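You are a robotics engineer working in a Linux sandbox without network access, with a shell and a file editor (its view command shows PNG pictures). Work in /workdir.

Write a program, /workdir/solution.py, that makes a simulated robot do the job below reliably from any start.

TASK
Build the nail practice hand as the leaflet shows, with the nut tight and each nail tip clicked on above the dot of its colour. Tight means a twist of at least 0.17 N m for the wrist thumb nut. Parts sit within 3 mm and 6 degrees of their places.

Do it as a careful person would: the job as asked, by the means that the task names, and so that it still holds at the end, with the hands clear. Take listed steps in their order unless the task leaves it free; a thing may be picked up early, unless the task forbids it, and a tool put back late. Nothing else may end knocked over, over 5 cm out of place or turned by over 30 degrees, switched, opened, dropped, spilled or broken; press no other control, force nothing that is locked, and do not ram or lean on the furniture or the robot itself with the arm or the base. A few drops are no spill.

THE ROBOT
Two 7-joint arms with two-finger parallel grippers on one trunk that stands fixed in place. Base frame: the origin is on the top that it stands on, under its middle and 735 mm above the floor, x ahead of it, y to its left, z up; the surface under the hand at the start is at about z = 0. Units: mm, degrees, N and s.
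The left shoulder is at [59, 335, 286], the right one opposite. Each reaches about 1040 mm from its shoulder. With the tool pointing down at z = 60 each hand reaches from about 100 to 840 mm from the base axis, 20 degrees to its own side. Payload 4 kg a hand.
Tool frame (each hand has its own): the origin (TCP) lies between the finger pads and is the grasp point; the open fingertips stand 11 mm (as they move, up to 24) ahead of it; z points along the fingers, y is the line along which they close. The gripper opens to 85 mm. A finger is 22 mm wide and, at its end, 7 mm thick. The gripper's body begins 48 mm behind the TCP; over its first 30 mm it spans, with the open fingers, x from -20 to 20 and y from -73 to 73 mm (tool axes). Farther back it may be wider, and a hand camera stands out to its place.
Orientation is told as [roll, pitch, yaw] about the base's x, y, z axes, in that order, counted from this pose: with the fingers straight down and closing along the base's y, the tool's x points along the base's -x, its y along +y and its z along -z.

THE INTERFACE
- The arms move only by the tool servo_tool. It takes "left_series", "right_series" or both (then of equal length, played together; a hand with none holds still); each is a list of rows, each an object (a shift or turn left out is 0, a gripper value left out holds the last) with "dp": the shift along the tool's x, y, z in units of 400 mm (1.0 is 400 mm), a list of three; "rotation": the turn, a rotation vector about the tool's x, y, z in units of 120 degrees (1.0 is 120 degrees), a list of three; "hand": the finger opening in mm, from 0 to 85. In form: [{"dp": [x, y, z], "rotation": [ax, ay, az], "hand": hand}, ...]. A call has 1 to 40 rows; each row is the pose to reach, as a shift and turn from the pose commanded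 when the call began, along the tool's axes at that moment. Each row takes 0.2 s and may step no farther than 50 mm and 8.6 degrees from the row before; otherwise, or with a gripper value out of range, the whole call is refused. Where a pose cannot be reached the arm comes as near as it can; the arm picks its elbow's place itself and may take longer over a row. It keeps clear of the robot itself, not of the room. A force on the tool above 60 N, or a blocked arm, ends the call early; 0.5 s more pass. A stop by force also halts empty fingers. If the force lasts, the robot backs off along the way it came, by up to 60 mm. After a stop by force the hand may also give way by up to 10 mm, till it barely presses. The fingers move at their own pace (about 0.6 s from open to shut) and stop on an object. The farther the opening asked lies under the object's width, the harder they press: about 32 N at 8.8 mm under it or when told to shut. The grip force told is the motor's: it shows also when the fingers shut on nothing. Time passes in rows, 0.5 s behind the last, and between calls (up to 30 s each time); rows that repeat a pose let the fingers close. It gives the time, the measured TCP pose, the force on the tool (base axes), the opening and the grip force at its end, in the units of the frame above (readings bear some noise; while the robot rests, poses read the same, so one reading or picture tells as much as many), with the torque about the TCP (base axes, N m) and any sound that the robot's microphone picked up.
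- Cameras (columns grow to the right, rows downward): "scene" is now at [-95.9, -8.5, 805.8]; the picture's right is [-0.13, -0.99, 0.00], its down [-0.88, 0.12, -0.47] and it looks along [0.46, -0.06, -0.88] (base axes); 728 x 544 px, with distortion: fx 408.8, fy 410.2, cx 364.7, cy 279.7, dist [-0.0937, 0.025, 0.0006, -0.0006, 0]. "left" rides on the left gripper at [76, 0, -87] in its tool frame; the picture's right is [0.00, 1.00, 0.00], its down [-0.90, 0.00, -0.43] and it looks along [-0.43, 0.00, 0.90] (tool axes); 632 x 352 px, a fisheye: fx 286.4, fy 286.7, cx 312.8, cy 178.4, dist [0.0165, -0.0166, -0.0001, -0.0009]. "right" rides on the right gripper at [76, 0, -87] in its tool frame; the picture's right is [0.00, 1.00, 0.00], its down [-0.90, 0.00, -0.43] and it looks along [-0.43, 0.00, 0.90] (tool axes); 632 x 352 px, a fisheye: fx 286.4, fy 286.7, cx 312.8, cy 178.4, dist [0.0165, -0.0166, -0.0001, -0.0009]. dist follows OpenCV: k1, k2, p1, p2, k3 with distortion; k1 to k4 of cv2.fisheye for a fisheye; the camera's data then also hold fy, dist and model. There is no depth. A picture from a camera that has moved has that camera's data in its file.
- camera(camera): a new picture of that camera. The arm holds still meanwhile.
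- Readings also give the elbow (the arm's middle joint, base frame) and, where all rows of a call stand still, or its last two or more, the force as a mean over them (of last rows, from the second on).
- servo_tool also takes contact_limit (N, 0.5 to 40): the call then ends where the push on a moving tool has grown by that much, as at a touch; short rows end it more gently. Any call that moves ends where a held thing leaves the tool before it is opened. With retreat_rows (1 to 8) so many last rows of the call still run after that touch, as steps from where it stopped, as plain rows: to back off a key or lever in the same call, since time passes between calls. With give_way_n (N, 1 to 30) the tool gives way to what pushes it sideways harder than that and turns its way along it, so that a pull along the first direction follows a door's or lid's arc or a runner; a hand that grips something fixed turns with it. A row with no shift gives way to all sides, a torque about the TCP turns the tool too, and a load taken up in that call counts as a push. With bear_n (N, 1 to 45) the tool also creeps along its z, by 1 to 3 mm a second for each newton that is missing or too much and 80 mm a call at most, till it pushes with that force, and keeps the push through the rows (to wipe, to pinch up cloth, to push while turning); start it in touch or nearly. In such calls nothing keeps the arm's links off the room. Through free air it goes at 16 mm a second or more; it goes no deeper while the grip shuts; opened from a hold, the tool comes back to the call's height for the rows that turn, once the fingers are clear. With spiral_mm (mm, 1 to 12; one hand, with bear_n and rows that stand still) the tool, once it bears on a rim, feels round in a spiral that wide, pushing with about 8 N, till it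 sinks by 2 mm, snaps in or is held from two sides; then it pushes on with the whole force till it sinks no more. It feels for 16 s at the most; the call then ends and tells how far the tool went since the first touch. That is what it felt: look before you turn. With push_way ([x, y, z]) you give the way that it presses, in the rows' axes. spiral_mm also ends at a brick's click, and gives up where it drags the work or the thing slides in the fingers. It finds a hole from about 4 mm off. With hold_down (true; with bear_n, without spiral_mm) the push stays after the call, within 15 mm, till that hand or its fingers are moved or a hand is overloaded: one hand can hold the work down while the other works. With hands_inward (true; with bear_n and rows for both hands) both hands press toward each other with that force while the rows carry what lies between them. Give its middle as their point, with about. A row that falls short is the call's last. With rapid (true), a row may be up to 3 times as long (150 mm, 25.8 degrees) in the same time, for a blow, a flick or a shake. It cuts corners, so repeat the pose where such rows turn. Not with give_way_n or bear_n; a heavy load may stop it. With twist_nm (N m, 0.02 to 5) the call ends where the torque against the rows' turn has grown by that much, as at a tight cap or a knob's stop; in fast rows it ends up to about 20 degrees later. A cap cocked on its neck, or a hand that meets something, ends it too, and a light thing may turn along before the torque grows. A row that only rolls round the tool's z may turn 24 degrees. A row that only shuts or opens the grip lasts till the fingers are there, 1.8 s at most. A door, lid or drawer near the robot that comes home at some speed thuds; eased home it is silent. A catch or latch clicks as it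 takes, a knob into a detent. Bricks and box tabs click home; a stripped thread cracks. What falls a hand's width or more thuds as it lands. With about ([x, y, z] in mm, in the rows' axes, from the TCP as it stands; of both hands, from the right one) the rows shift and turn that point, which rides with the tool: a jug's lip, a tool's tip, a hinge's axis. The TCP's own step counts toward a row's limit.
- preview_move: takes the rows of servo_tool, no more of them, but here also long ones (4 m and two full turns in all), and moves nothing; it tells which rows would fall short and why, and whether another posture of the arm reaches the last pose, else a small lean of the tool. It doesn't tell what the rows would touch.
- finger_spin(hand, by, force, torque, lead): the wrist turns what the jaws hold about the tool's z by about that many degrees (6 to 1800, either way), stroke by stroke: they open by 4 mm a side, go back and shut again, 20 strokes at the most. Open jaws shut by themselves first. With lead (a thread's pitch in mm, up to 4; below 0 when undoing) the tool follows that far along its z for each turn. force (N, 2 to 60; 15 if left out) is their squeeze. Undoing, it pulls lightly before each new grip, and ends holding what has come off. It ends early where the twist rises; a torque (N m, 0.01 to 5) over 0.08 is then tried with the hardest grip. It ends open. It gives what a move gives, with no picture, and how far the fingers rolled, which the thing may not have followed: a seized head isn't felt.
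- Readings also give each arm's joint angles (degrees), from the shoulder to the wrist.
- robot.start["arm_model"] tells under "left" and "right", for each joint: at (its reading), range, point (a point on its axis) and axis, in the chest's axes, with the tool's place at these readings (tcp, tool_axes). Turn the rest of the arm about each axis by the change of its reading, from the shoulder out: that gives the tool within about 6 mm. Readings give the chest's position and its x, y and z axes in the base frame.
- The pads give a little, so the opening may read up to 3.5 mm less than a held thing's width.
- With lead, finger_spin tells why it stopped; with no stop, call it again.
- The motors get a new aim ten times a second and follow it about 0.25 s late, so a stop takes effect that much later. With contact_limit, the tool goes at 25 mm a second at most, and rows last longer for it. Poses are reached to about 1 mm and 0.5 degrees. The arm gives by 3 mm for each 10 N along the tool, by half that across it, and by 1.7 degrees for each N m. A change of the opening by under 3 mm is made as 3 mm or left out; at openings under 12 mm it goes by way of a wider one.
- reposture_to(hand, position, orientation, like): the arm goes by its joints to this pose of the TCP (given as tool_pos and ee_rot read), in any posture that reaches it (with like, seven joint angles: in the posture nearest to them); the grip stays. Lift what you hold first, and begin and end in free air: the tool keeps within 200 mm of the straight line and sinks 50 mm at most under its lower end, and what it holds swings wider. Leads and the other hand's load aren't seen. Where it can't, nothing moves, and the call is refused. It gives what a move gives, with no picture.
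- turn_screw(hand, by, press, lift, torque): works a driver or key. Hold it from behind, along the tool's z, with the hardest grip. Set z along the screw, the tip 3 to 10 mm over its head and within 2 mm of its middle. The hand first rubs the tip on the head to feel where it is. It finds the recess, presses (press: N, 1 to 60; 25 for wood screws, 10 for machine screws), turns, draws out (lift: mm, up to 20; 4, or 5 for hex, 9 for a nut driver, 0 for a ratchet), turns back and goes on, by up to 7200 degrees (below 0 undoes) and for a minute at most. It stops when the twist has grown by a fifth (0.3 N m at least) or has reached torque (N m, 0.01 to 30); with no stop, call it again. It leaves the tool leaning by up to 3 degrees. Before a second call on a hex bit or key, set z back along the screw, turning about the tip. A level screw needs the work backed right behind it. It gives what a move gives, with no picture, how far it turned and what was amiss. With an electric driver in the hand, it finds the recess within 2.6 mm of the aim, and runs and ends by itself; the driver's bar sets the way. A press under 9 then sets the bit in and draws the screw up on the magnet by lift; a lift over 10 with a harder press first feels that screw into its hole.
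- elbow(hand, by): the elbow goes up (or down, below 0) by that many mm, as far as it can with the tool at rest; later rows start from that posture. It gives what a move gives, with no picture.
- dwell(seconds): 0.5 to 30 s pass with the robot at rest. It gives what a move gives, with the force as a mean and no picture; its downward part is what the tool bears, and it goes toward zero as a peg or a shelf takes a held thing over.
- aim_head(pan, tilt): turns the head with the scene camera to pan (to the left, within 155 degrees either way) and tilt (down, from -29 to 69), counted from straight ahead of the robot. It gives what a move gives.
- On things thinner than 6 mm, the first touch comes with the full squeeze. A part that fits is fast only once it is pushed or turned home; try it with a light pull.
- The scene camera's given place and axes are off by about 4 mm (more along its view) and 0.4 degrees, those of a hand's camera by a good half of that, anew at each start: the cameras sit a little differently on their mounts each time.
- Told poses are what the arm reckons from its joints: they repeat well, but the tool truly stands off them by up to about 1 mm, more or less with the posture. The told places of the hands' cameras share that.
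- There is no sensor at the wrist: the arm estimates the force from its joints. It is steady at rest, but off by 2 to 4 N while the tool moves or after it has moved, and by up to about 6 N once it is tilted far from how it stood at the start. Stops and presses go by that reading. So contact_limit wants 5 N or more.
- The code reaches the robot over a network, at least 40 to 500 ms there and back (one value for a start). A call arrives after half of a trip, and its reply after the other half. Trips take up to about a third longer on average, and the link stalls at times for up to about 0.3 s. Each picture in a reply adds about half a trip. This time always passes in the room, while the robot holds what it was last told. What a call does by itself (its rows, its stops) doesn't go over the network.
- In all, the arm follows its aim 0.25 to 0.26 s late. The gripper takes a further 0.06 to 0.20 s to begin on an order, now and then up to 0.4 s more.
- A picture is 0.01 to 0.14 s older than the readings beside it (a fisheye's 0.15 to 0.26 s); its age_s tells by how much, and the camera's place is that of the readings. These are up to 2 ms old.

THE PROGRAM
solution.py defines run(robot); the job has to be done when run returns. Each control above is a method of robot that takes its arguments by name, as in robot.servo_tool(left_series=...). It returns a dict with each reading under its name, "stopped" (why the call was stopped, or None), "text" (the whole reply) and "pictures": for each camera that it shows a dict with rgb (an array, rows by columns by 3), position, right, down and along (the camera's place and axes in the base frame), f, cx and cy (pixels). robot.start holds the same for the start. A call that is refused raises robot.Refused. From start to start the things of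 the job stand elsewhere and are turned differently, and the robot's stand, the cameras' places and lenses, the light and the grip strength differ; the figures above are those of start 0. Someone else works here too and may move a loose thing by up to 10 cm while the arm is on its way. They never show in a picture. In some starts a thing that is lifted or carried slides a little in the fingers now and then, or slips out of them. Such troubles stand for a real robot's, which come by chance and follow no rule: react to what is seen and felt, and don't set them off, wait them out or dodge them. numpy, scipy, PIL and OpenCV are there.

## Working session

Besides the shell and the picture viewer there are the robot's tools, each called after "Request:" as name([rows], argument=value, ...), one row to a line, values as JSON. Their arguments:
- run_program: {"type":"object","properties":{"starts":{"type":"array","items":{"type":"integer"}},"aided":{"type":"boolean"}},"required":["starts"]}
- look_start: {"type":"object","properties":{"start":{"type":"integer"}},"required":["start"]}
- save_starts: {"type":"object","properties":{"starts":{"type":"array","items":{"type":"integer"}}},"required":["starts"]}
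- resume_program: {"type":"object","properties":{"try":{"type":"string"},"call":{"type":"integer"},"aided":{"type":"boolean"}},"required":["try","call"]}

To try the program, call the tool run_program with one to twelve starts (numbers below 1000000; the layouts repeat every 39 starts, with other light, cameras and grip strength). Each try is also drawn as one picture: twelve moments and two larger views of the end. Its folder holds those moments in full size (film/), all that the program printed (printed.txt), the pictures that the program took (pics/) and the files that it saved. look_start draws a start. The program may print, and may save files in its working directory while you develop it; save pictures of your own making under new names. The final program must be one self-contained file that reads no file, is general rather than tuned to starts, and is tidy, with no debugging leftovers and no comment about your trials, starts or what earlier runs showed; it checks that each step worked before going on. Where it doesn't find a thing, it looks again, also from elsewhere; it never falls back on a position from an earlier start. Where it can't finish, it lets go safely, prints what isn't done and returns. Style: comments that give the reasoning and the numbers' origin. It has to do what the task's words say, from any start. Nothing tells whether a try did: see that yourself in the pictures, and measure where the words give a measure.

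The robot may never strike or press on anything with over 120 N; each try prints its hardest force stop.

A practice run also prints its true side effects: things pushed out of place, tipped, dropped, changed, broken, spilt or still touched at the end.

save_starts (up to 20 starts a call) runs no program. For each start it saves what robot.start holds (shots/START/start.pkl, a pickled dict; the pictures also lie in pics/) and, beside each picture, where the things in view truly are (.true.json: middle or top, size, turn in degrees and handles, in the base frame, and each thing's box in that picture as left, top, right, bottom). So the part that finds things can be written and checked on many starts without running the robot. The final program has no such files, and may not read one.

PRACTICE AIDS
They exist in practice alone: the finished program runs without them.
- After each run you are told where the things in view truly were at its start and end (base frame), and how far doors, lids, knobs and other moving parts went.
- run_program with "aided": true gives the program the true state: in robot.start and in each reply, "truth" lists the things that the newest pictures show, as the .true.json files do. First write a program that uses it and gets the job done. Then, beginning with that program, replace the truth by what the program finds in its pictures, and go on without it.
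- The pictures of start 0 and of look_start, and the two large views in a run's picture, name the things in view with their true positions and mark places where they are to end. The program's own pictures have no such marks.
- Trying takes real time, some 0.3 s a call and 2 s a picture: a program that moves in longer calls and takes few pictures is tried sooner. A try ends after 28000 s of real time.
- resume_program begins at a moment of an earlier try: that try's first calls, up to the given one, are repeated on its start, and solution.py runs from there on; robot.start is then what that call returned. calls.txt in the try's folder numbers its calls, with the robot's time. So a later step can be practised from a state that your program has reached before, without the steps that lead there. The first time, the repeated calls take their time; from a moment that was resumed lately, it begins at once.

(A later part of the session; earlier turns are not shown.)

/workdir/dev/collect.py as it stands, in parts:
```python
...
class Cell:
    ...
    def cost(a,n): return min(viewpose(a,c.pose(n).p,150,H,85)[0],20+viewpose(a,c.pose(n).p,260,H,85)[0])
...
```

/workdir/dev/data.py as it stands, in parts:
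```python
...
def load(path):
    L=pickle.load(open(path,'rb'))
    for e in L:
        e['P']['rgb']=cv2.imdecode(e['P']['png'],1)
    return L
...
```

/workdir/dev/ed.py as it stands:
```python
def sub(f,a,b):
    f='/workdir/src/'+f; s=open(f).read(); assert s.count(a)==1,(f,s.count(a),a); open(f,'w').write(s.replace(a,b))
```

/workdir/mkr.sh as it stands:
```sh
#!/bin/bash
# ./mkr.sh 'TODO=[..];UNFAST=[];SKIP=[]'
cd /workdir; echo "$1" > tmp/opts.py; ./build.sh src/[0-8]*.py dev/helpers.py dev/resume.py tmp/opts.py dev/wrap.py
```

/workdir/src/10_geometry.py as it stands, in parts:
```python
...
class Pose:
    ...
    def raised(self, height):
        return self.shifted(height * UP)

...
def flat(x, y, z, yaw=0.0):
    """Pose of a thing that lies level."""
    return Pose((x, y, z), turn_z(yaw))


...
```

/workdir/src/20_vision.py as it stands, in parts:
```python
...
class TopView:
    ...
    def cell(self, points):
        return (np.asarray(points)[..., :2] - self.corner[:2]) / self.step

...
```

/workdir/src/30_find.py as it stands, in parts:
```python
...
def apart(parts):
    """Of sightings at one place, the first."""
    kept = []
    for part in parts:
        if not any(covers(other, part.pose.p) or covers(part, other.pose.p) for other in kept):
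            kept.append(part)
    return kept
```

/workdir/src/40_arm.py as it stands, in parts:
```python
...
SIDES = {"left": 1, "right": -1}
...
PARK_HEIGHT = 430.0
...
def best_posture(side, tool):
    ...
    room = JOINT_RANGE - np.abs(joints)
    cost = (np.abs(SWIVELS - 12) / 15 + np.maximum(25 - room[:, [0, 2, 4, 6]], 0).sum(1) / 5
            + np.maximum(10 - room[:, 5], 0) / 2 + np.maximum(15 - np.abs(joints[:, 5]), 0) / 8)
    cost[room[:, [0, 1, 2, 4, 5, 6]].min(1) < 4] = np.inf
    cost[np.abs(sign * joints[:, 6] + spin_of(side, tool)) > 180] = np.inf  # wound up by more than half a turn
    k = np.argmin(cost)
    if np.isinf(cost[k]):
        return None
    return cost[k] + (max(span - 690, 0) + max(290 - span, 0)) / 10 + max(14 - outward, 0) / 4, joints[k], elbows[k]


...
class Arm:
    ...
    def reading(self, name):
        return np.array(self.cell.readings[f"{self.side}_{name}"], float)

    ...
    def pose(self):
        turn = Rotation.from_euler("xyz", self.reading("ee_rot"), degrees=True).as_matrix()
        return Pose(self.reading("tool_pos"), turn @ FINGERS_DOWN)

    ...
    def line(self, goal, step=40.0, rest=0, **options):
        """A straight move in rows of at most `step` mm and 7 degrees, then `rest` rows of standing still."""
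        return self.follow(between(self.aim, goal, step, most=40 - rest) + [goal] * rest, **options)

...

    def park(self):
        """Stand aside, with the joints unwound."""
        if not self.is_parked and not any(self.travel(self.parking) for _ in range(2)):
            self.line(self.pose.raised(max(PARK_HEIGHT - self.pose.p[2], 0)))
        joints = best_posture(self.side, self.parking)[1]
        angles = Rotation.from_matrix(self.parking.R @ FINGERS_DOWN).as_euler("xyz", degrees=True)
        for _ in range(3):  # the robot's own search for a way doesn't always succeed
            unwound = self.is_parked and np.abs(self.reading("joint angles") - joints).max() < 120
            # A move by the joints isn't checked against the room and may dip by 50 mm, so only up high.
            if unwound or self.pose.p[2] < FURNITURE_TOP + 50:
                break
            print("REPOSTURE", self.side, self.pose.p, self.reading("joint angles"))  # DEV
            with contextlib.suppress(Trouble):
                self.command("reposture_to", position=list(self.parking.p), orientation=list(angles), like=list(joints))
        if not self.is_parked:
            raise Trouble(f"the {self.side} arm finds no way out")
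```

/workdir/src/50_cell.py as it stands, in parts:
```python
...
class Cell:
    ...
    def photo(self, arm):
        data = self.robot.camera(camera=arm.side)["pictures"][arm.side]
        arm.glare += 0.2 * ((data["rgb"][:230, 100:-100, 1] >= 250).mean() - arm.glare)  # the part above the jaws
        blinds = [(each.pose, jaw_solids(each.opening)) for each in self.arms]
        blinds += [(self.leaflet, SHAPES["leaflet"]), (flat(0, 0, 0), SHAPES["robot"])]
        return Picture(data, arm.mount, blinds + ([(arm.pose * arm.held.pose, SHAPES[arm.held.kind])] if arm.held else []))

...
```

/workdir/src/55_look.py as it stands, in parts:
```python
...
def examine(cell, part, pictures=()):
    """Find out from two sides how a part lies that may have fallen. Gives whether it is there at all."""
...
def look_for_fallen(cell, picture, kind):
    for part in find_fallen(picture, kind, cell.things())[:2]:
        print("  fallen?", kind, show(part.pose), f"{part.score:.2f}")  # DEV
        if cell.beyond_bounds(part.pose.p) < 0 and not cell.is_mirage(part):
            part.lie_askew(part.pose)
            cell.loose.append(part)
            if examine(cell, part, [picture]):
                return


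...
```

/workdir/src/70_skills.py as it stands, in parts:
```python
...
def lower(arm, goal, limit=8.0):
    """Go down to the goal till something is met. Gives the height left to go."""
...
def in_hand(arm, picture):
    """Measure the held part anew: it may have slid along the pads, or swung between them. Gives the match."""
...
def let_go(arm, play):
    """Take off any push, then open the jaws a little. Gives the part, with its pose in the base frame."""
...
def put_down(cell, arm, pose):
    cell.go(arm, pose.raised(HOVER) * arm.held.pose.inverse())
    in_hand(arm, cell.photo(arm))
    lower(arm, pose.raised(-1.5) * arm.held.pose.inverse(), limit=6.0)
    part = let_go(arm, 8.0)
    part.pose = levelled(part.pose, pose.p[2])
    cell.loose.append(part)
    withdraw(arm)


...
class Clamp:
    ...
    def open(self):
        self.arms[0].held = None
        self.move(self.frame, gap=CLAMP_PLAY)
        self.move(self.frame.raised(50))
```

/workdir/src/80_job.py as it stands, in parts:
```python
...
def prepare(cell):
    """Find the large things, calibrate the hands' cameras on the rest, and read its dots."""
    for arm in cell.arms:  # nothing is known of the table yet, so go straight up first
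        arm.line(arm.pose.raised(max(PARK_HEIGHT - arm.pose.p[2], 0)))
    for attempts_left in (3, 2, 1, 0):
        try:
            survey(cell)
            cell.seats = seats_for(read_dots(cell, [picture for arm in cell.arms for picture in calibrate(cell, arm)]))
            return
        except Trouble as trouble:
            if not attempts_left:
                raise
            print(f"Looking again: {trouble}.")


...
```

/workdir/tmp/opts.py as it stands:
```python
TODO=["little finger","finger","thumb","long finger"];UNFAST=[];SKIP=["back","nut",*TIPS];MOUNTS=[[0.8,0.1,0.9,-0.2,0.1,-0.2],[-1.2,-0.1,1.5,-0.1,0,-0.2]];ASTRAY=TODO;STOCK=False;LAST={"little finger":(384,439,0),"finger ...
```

Request:
resume_program(try="027_start7", call=250, aided=true)

```text
start 7: the program ran to its end; ended at 859 s after 165 calls; force stops 0; side effects: none; picture: runs/028_start7/film.png
truly, at the start (base frame, mm): practice hand rest middle [303.0, 214.0, 31.0], turned -91.0 degrees; palm piece middle [365.0, 436.0, 16.0], turned -100.0 degrees; practice thumb middle [402.0, -134.0, 12.0], turned -90.0 degrees; practice finger middle [411.0, 13.0, 12.0], turned -90.0 degrees; practice long finger middle [473.0, -95.0, 12.0], turned -4.0 degrees; practice finger middle [411.0, -183.0, 12.0], turned -90.0 degrees; practice little finger middle [426.0, -64.0, 12.0], turned 174.0 degrees; hand back piece middle [388.0, 564.0, 10.0], turned -100.0 degrees; red nail tip middle [303.0, -258.0, 4.0], turned 177.0 degrees; white nail tip middle [208.0, 37.0, 4.0], turned -106.0 degrees; pink nail tip middle [315.0, 13.0, 8.0], turned -90.0 degrees; purple nail tip middle [321.0, -149.0, 8.0], turned -54.0 degrees; teal nail tip middle [255.0, -222.0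, 4.0], turned -100.0 degrees; wrist thumb nut middle [273.0, 559.0, 11.0], turned -126.0 degrees; finger parts tray middle [385.0, -85.0, 5.0], turned -90.0 degrees; practice hand leaflet middle [645.0, 123.0, 133.0], turned -91.0 degrees
truly, at the end (base frame, mm): practice hand rest middle [303.0, 214.0, 31.0], turned -91.0 degrees; palm piece middle [350.0, 225.0, 26.0], turned -91.0 degrees; practice thumb middle [361.0, 72.0, 14.0], turned -29.0 degrees; practice finger middle [377.0, 107.0, 21.0], turned -110.0 degrees; practice long finger middle [288.0, 159.0, 24.0], turned 111.0 degrees; practice finger middle [341.0, 21.0, 13.0], turned 1.0 degrees; practice little finger middle [297.0, 384.0, 17.0], turned 153.0 degrees; hand back piece middle [388.0, 567.0, 10.0], turned -100.0 degrees; red nail tip middle [303.0, -258.0, 4.0], turned 177.0 degrees; white nail tip middle [208.0, 37.0, 4.0], turned -106.0 degrees; pink nail tip middle [312.0, 6.0, 8.0], turned -98.0 degrees; purple nail tip middle [321.0, -149.0, 8.0], turned -54.0 degrees; teal nail tip middle [255.0, -222.0, 4.0], turned -100.0 degrees; wrist thumb nut middle [274.0, 562.0, 11.0], turned -126.0 degrees; palm parts tray middle [346.0, 510.0, 5.0], turned -100.0 degrees; practice hand leaflet middle [645.0, 123.0, 133.0], turned -91.0 degrees
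truly, parts that move: card reader enter key slides from 0 (shut) to 2 (open) mm: -0 at the start, -0 to -0 on the way, -0 at the end
 as the arm can: row 2 (row 2: joint 7 at its end (1 is at the shoulder); short by 10.0 mm and 5.0 degrees)
STRAYED right [254.5 417.8 101.2] [261.4 388.  114.7] [ 48.8  79.  -82.5  59.5 -91.9 -63.3 175.5]
  [158] servo_tool right hand out of reach, approached as far as the arm can: row 2 (row 2: joint 7 at its end (1 is at the shoulder); short by 7.0 mm and 0.0 degrees)
STRAYED right [267.5 410.  105.6] [309.4 383.1 116.1] [ 47.1  80.7 -87.4  60.3 -88.3 -66.4 175.4]
  [159] servo_tool right hand out of reach, approached as far as the arm can: row 2 (row 2: joint 7 at its end (1 is at the shoulder); short by 13.0 mm and 0.0 degrees)
STRAYED right [274.7 405.  107.4] [320.7 374.8 120.2] [ 46.2  79.9 -86.2  61.2 -89.3 -65.7 175. ]
  [160] servo_tool right hand out of reach, approached as far as the arm can: row 1 (row 1: joint 7 at its end (1 is at the shoulder); short by 28.0 mm and 0.0 degrees)
Trying again: the right arm finds no way out.
  [161] servo_tool right hand out of reach, approached as far as the arm can: row 2 (row 2: joint 7 at its end (1 is at the shoulder); short by 10.0 mm and 0.0 degrees)
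STRAYED right [284.5 397.5 116.5] [328.4 367.8 129.3] [ 45.1  79.  -86.4  61.5 -90.3 -66.6 175.4]
  [162] servo_tool right hand out of reach, approached as far as the arm can: row 2 (row 2: joint 7 at its end (1 is at the shoulder); short by 11.0 mm and 0.0 degrees)
STRAYED right [294.1 391.7 119.2] [337.3 360.4 131.1] [ 44.   78.6 -86.4  62.  -90.5 -66.8 175.4]
  [163] servo_tool right hand out of reach, approached as far as the arm can: row 1 (row 1: joint 7 at its end (1 is at the shoulder); short by 29.0 mm and 0.0 degrees)
Letting go here: the right arm finds no way out.
  [164] servo_tool stopped in row 6 (right hand): the force on the tool changed by as much as was asked; the commanded pose now lies on the row's line, as far along as the tool got
Traceback (most recent call last):
  File "solution.py", line 2672, in run
    try: _run(rec)
         ~~~~^^^^^
  File "solution.py", line 2611, in run
    install(cell, seat)
    ~~~~~~~^^^^^^^^^^^^
  File "solution.py", line 2573, in install
    recover(cell, seat)
    ~~~~~~~^^^^^^^^^^^^
  File "solution.py", line 2545, in recover
    free_hands(cell)
    ~~~~~~~~~~^^^^^^
  File "solution.py", line 2530, in free_hands
    cell.last_seen[arm.held.kind] = let_go(arm, 8.0).pose.p
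                   ^^^^^^^^^^^^^
AttributeError: 'NoneType' object has no attribute 'kind'

calls 166 real 506 cpu 205 t 858.7
```

```bash
cd /workdir; grep -v "^  stock\|^  tray\|^survey" runs/028_start7/printed.txt | cut -c1-210 | head -90
```

```text
  rest [302.7 213.6   0.2] yaw -91.0 tilt 0.0 0.92 0.84 T[303, 214] z0 yaw -91 tilt 0
== palm 11
== little finger 11
search thumb 250 [360.  60.   0.] 724
search finger 250 [270.   0.   0.] 647
  fallen? finger [375.6 108.8  14.7] yaw -109.7 tilt 10.7 0.85
  examined finger [375.8 108.7  14.5] yaw -110.1 tilt 9.6 0.91 0.58 level 0.26 -0.33 T[377, 107] z9 yaw -110 tilt 9
search finger 250 [300. 180.   0.] 605
  fallen? finger [292.6 160.2  42.5] yaw -70.4 tilt 168.8 0.81
  examined finger [293.4 160.4  30. ] yaw -69.7 tilt 168.1 0.71 0.20 level 0.45 -0.15 T[377, 107] z9 yaw -110 tilt 9
search long finger 250 [240. 270.   0.] 577
  fallen? long finger [319.9  58.7  47.5] yaw -97.5 tilt 86.4 0.66
  examined long finger [331.6  28.5  16.1] yaw -87.0 tilt 89.6 0.60 0.13 level 0.32 -0.26 T[288, 159] z9 yaw 111 tilt 169
search little finger 250 [390. 450.   0.] 549
  fallen? little finger [389.5 466.3  15.9] yaw 90.5 tilt 106.6 0.90
  examined little finger [389.8 467.1  12.2] yaw 90.4 tilt 89.7 0.77 0.32 level 0.37 -0.24 T[390, 459] z1 yaw 1 tilt 90
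search red tip 250 [ 390. -150.    0.] 468
search red tip 250 [510. -90.   0.] 411
search finger 250 [420. 300.   0.] 392
search finger 250 [ 90. 150.   0.] 374
  fallen? finger [-17.6 169.3  64. ] yaw -1.6 tilt 65.3 0.56
  examined finger [-53.6 177.    4.6] yaw 179.8 tilt 74.4 0.46 0.22 level 0.23 -0.22 T[341, 21] z3 yaw 1 tilt 90
search finger 250 [ 60. 240.   0.] 357
search finger 250 [120. -60.   0.] 350
  fallen? finger [348.6  86.3  40.1] yaw 68.4 tilt 60.0 0.46
  examined finger [376.2 109.5  14.4] yaw -110.1 tilt 11.1 0.91 0.60 level 0.34 -0.26 T[377, 107] z9 yaw -110 tilt 9
  examined little finger [390.1 466.6  14. ] yaw 90.5 tilt 95.7 0.78 0.29 level 0.36 -0.20 T[390, 459] z1 yaw 1 tilt 90
-- carry little finger [('left', [0.0, -4.0])] [384.2 469.2   4. ] yaw 140.0 tilt 0.0 101
  askew little finger [ 0.6  0.  -0.9 -1.5 -0.3 -0.1] 0.76 0.95 T[390, 459] z1 yaw 1 tilt 90
  at grip [ 0.2  0.6 -0.1  0.1 -0.1  0.1] [-0.8  0.4  0.5]
  gripped 16.0 29.1 [-0.3  2.2  0.  -0.   0.  -1.4] 0.25
  in hand [0.4 0.3 0.1] [-0.1 -1.   0.1] 0.23 0.78 0.60 [384.5 468.4  44.3] yaw 140.3 tilt 1.2 T[385, 468] z42 yaw -141 tilt 90
  in hand [ 4.6 -1.  -0.1] [ 0.   5.3 -2.9] 0.28 0.75 0.60 [380.8 465.9  44.1] yaw 137.3 tilt 5.2 T[385, 468] z42 yaw -141 tilt 90
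  [117] servo_tool stopped in row 5 (left hand): the force on the tool changed by as much as was asked; the commanded pose now lies on the row's line, as far along as the tool got
  examined little finger [378.8 474.   14.2] yaw 139.9 tilt 95.7 0.77 0.27 level 0.34 -0.23 T[384, 469] z1 yaw 50 tilt 90
-- turn little finger [('right', [50.0, 61.0])] None 126
elbow right [ 40.7  66.4 -31.9  50.9 -42.9  25.7  86.6]
  -> [ 45.2  64.  -18.1  51.2 -61.3  30.9  94.7]
elbow right [ 70.6  87.3 -34.7  21.3 -73.2  17.5 113.1]
  -> [ 72.2  86.1 -21.7  21.4 -87.2  20.3 114.4]
elbow right [  86.4   78.5   37.7   48.8 -165.9    0.9  124. ]
  [140] elbow right hand out of reach, approached as far as the arm can: row 1
  -> [  86.5   78.6   37.8   48.8 -166.     0.7  124. ]
elbow right [  87.4   78.1   39.2   51.3 -155.8   -3.8  110.1]
  -> [ 81.2  75.3  21.   50.7 -98.7 -11.3  68.5]
elbow right [ 102.8   82.8   65.5   70.  -122.9   14.8   54.2]
  [146] elbow right hand out of reach, approached as far as the arm can: row 1
  -> [  97.5   75.5   48.5   69.7 -160.     6.6  106. ]
  askew little finger [ 0.3 -1.2  0.1  1.2  2.2  0.1] 0.73 0.55 T[384, 469] z1 yaw 50 tilt 90
  at grip [ 0.2  0.8 -0.3  0.1  0.1  0.3] [ 1.7  3.2 -0.8]
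  gripped 15.7 29.0 [-1.1  1.2 -0.  -0.   0.  -2.2] 0.18
elbow right [  53.6   67.3  -51.3   61.  -118.9  -41.4  172.2]
  [156] elbow right hand out of reach, approached as far as the arm can: row 1
  -> [  55.3   65.5  -45.9   61.  -125.1  -39.   174.9]
  [157] servo_tool right hand out of reach, approached as far as the arm can: row 2 (row 2: joint 7 at its end (1 is at the shoulder); short by 10.0 mm and 5.0 degrees)
STRAYED right [254.5 417.8 101.2] [261.4 388.  114.7] [ 48.8  79.  -82.5  59.5 -91.9 -63.3 175.5]
  [158] servo_tool right hand out of reach, approached as far as the arm can: row 2 (row 2: joint 7 at its end (1 is at the shoulder); short by 7.0 mm and 0.0 degrees)
STRAYED right [267.5 410.  105.6] [309.4 383.1 116.1] [ 47.1  80.7 -87.4  60.3 -88.3 -66.4 175.4]
  [159] servo_tool right hand out of reach, approached as far as the arm can: row 2 (row 2: joint 7 at its end (1 is at the shoulder); short by 13.0 mm and 0.0 degrees)
STRAYED right [274.7 405.  107.4] [320.7 374.8 120.2] [ 46.2  79.9 -86.2  61.2 -89.3 -65.7 175. ]
  [160] servo_tool right hand out of reach, approached as far as the arm can: row 1 (row 1: joint 7 at its end (1 is at the shoulder); short by 28.0 mm and 0.0 degrees)
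Trying again: the right arm finds no way out.
  [161] servo_tool right hand out of reach, approached as far as the arm can: row 2 (row 2: joint 7 at its end (1 is at the shoulder); short by 10.0 mm and 0.0 degrees)
STRAYED right [284.5 397.5 116.5] [328.4 367.8 129.3] [ 45.1  79.  -86.4  61.5 -90.3 -66.6 175.4]
  [162] servo_tool right hand out of reach, approached as far as the arm can: row 2 (row 2: joint 7 at its end (1 is at the shoulder); short by 11.0 mm and 0.0 degrees)
STRAYED right [294.1 391.7 119.2] [337.3 360.4 131.1] [ 44.   78.6 -86.4  62.  -90.5 -66.8 175.4]
  [163] servo_tool right hand out of reach, approached as far as the arm can: row 1 (row 1: joint 7 at its end (1 is at the shoulder); short by 29.0 mm and 0.0 degrees)
Letting go here: the right arm finds no way out.
  [164] servo_tool stopped in row 6 (right hand): the force on the tool changed by as much as was asked; the commanded pose now lies on the row's line, as far along as the tool got
Traceback (most recent call last):
  File "solution.py", line 2672, in run
    try: _run(rec)
         ~~~~^^^^^
  File "solution.py", line 2611, in run
    install(cell, seat)
    ~~~~~~~^^^^^^^^^^^^
  File "solution.py", line 2573, in install
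    recover(cell, seat)
    ~~~~~~~^^^^^^^^^^^^
  File "solution.py", line 2545, in recover
    free_hands(cell)
    ~~~~~~~~~~^^^^^^
  File "solution.py", line 2530, in free_hands
    cell.last_seen[arm.held.kind] = let_go(arm, 8.0).pose.p
                   ^^^^^^^^^^^^^
AttributeError: 'NoneType' object has no attribute 'kind'

calls 166 real 506 cpu 205 t 858.7
```

```bash
cd /workdir/dev; cat > _b.py <<'E'
import pickle,glob,numpy as np
for f in sorted(glob.glob('/workdir/runs/02[016]_*/log.pkl')):
    L=pickle.load(open(f,'rb'));j=[];j7=[]
    for n,k,r in L:
        for s in ('left','right'):
            if s+'_joint angles' in r and (s+'_series' in k): j.append(r[s+'_joint angles'][5]);j7.append(abs(r[s+'_joint angles'][6]))
    j=np.array(j);print(f.split('/')[3],len(j),'<20:',(j<20).sum(),'<5:',(j<5).sum(),'<-10:',(j<-10).sum(),'j7>170',(np.array(j7)>170).sum(),end=' | ')
E
python3 _b.py
```

```text
020_start0 953 <20: 39 <5: 6 <-10: 2 j7>170 2 | 020_start1 991 <20: 51 <5: 4 <-10: 0 j7>170 4 | 020_start14 441 <20: 24 <5: 0 <-10: 0 j7>170 0 | 020_start16 412 <20: 15 <5: 0 <-10: 0 j7>170 0 | 020_start17 474 <20: 14 <5: 7 <-10: 7 j7>170 0 | 020_start2 698 <20: 7 <5: 0 <-10: 0 j7>170 0 | 020_start25 475 <20: 6 <5: 0 <-10: 0 j7>170 0 | 020_start3 477 <20: 7 <5: 0 <-10: 0 j7>170 1 | 020_start4 415 <20: 12 <5: 0 <-10: 0 j7>170 0 | 020_start5 1215 <20: 57 <5: 7 <-10: 0 j7>170 11 | 020_start6 495 <20: 22 <5: 0 <-10: 0 j7>170 0 | 020_start8 445 <20: 15 <5: 0 <-10: 0 j7>170 0 | 021_start11 507 <20: 16 <5: 0 <-10: 0 j7>170 0 | 021_start12 427 <20: 9 <5: 0 <-10: 0 j7>170 0 | 021_start13 462 <20: 5 <5: 0 <-10: 0 j7>170 0 | 021_start15 884 <20: 61 <5: 33 <-10: 33 j7>170 11 | 021_start18 746 <20: 34 <5: 17 <-10: 2 j7>170 0 | 021_start19 579 <20: 4 <5: 0 <-10: 0 j7>170 0 | 021_start7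 450 <20: 12 <5: 0 <-10: 0 j7>170 0 | 021_start9 494 <20: 18 <5: 0 <-10: 0 j7>170 0 | 026_start0 477 <20: 31 <5: 3 <-10: 0 j7>170 0 | 026_start1 903 <20: 49 <5: 33 <-10: 31 j7>170 27 | 026_start2 587 <20: 2 <5: 0 <-10: 0 j7>170 0 | 026_start20 434 <20: 10 <5: 0 <-10: 0 j7>170 0 | 026_start23 922 <20: 53 <5: 12 <-10: 3 j7>170 0 | 026_start5 905 <20: 17 <5: 2 <-10: 0 j7>170 10 | 
```

```bash
cd /workdir/dev; cat > _a.py <<'E'
from ed import sub
sub('40_arm.py','''    return cost[k] + (max(span - 690, 0) + max(290 - span, 0)) / 10 + max(14 - outward, 0) / 4, joints[k], elbows[k]''',
'''    strain = (max(span - 690, 0) + max(290 - span, 0)) / 10 + max(14 - outward, 0) / 4 + max(15 - joints[k, 5], 0) / 3
    return cost[k] + strain, joints[k], elbows[k]''')
sub('40_arm.py','''            self.line(self.pose.raised(max(PARK_HEIGHT - self.pose.p[2], 0)))
        joints =''','''            last = self.reading("joint angles")[6]
            if abs(last) > 160:  # at its stop the last joint would end any move
                self.line(self.pose.raised(40) * flat(0, 0, 0, -45 * SIDES[self.side] * np.sign(last)))
            self.rise()
        joints =''')
sub('40_arm.py','''    def park(self):''','''    def rise(self):
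        self.line(self.pose.raised(max(PARK_HEIGHT - self.pose.p[2], 0)))

    def park(self):''')
sub('80_job.py','''        arm.line(arm.pose.raised(max(PARK_HEIGHT - arm.pose.p[2], 0)))''','''        arm.rise()''')
sub('80_job.py','''            cell.last_seen[arm.held.kind] = let_go(arm, 8.0).pose.p
''','''            part = let_go(arm, 8.0)
            cell.last_seen[part.kind] = part.pose.p
''')
sub('70_skills.py','''    in_hand(arm, cell.photo(arm))
    lower(arm, pose.raised(-1.5)''','''    if not arm.held.overturned:
        in_hand(arm, cell.photo(arm))
    lower(arm, pose.raised(-1.5)''')
sub('55_look.py','''            if examine(cell, part, [picture]):
                return''','''            if examine(cell, part, [picture]):
                cell.loose = apart(cell.loose)  # from close by it may have turned out to be a known one
                return''')
E
python3 _a.py; cd ..; ./mkr.sh "$(cat tmp/opts.py)"
```

```text
2685 solution.py
```

Request:
resume_program(try="027_start7", call=250, aided=true)

```text
start 7: the program ran to its end; ended at 4347 s after 1150 calls; force stops 0; side effects: none; picture: runs/029_start7/film.png
truly, at the start (base frame, mm): practice hand rest middle [303.0, 214.0, 31.0], turned -91.0 degrees; palm piece middle [365.0, 436.0, 16.0], turned -100.0 degrees; practice thumb middle [402.0, -134.0, 12.0], turned -90.0 degrees; practice finger middle [411.0, 13.0, 12.0], turned -90.0 degrees; practice long finger middle [473.0, -95.0, 12.0], turned -4.0 degrees; practice finger middle [411.0, -183.0, 12.0], turned -90.0 degrees; practice little finger middle [426.0, -64.0, 12.0], turned 174.0 degrees; hand back piece middle [388.0, 564.0, 10.0], turned -100.0 degrees; red nail tip middle [303.0, -258.0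, 4.0], turned 177.0 degrees; white nail tip middle [208.0, 37.0, 4.0], turned -106.0 degrees; pink nail tip middle [315.0, 13.0, 8.0], turned -90.0 degrees; purple nail tip middle [321.0, -149.0, 8.0], turned -54.0 degrees; teal nail tip middle [255.0, -222.0, 4.0], turned -100.0 degrees; wrist thumb nut middle [273.0, 559.0, 11.0], turned -126.0 degrees; finger parts tray middle [385.0, -85.0, 5.0], turned -90.0 degrees; practice hand leaflet middle [645.0, 123.0, 133.0], turned -91.0 degrees
truly, at the end (base frame, mm): practice hand rest middle [303.0, 214.0, 31.0], turned -91.0 degrees; palm piece middle [350.0, 225.0, 26.0], turned -91.0 degrees; practice thumb middle [363.0, 79.0, 13.0], turned -40.0 degrees; practice finger middle [380.0, 118.0, 24.0], turned -108.0 degrees; practice long finger middle [418.0, -12.0, 12.0], turned 132.0 degrees; practice finger middle [323.0, -93.0, 12.0], turned 13.0 degrees; practice little finger middle [390.0, 459.0, 12.0], turned 1.0 degrees; hand back piece middle [388.0, 564.0, 10.0], turned -100.0 degrees; red nail tip middle [303.0, -258.0, 4.0], turned 177.0 degrees; white nail tip middle [208.0, 37.0, 4.0], turned -106.0 degrees; pink nail tip middle [312.0, 8.0, 8.0], turned -98.0 degrees; purple nail tip middle [283.0, -176.0, 8.0], turned -111.0 degrees; teal nail tip middle [255.0, -222.0, 4.0], turned -100.0 degrees; wrist thumb nut middle [273.0, 559.0, 11.0], turned -126.0 degrees; finger parts tray middle [385.0, -83.0, 5.0], turned -90.0 degrees; guest water cup middle [900.0, -350.0, 228.0], turned 180.0 degrees
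truly, parts that move: card reader enter key slides from 0 (shut) to 2 (open) mm: -0 at the start, -0 to -0 on the way, -0 at the end
0.8] yaw 41.3 tilt 85.8 0.61
search little finger 180 [ 270. -360.    0.] 527
  stock [('red tip', [302.0, -257.0], 0.98)] dropped []
  fallen? little finger [ 289.3 -402.2   26.6] yaw 88.2 tilt 75.5 0.69
  examined little finger [ 297.2 -410.2    2.2] yaw 90.3 tilt 86.4 0.51 0.16 level 0.23 -0.35 T[390, 459] z1 yaw 1 tilt 90
  fallen? little finger [ 534.5 -423.6    9.1] yaw 76.6 tilt 90.4 0.64
  examined little finger [ 546.8 -411.    -3.3] yaw -90.8 tilt 89.5 0.44 0.08 level 0.18 -0.40 T[390, 459] z1 yaw 1 tilt 90
search little finger 180 [ 510. -360.    0.] 497
Traceback (most recent call last):
  File "solution.py", line 2682, in run
    try: _run(rec)
         ~~~~^^^^^
  File "solution.py", line 2621, in run
    install(cell, seat)
    ~~~~~~~^^^^^^^^^^^^
  File "solution.py", line 2585, in install
    carry_out(cell, next_move(cell, seat), seat)
                    ~~~~~~~~~^^^^^^^^^^^^
  File "solution.py", line 2486, in next_move
    search(cell, [seat.kind], (250, 180))
    ~~~~~~^^^^^^^^^^^^^^^^^^^^^^^^^^^^^^^
  File "solution.py", line 1644, in search
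    picture = glance(cell, points[best] + cell.ground(points[best]) * UP, distance)
  File "solution.py", line 1580, in glance
    picture = cell.look_at(point, distance)
  File "solution.py", line 1442, in look_at
    return self.photo(arm) if tool and self.reach(arm, tool, WIDE_OPEN) else None
                                       ~~~~~~~~~~^^^^^^^^^^^^^^^^^^^^^^
  File "solution.py", line 1415, in reach
    arrived = arm.travel(tool, opening)
  File "solution.py", line 1224, in travel
    self.line(goal, rest=1)
    ~~~~~~~~~^^^^^^^^^^^^^^
  File "solution.py", line 1163, in line
    return self.follow(between(self.aim, goal, step, most=40 - rest) + [goal] * rest, **options)
           ~~~~~~~~~~~^^^^^^^^^^^^^^^^^^^^^^^^^^^^^^^^^^^^^^^^^^^^^^^^^^^^^^^^^^^^^^^^^^^^^^^^^^
  File "solution.py", line 1145, in follow
    stopped = self.cell.call("servo_tool", **{f"{self.side}_series": self.rows(poses, opening)}, **options)["stopped"]
              ~~~~~~~~~~~~~~^^^^^^^^^^^^^^^^^^^^^^^^^^^^^^^^^^^^^^^^^^^^^^^^^^^^^^^^^^^^^^^^^^^^^^^^^^^^^^^
  File "solution.py", line 1299, in call
    self.readings = getattr(self.robot, name)(**arguments)
                    ~~~~~~~~~~~~~~~~~~~~~~~~~^^^^^^^^^^^^^
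  File "solution.py", line 2669, in f
    if len(s.log)>1150: raise SystemError("dev cap")
                        ^^^^^^^^^^^^^^^^^^^^^^^^^^^^
SystemError: dev cap

calls 1151 real 5033 cpu 2337 t 4346.6
```

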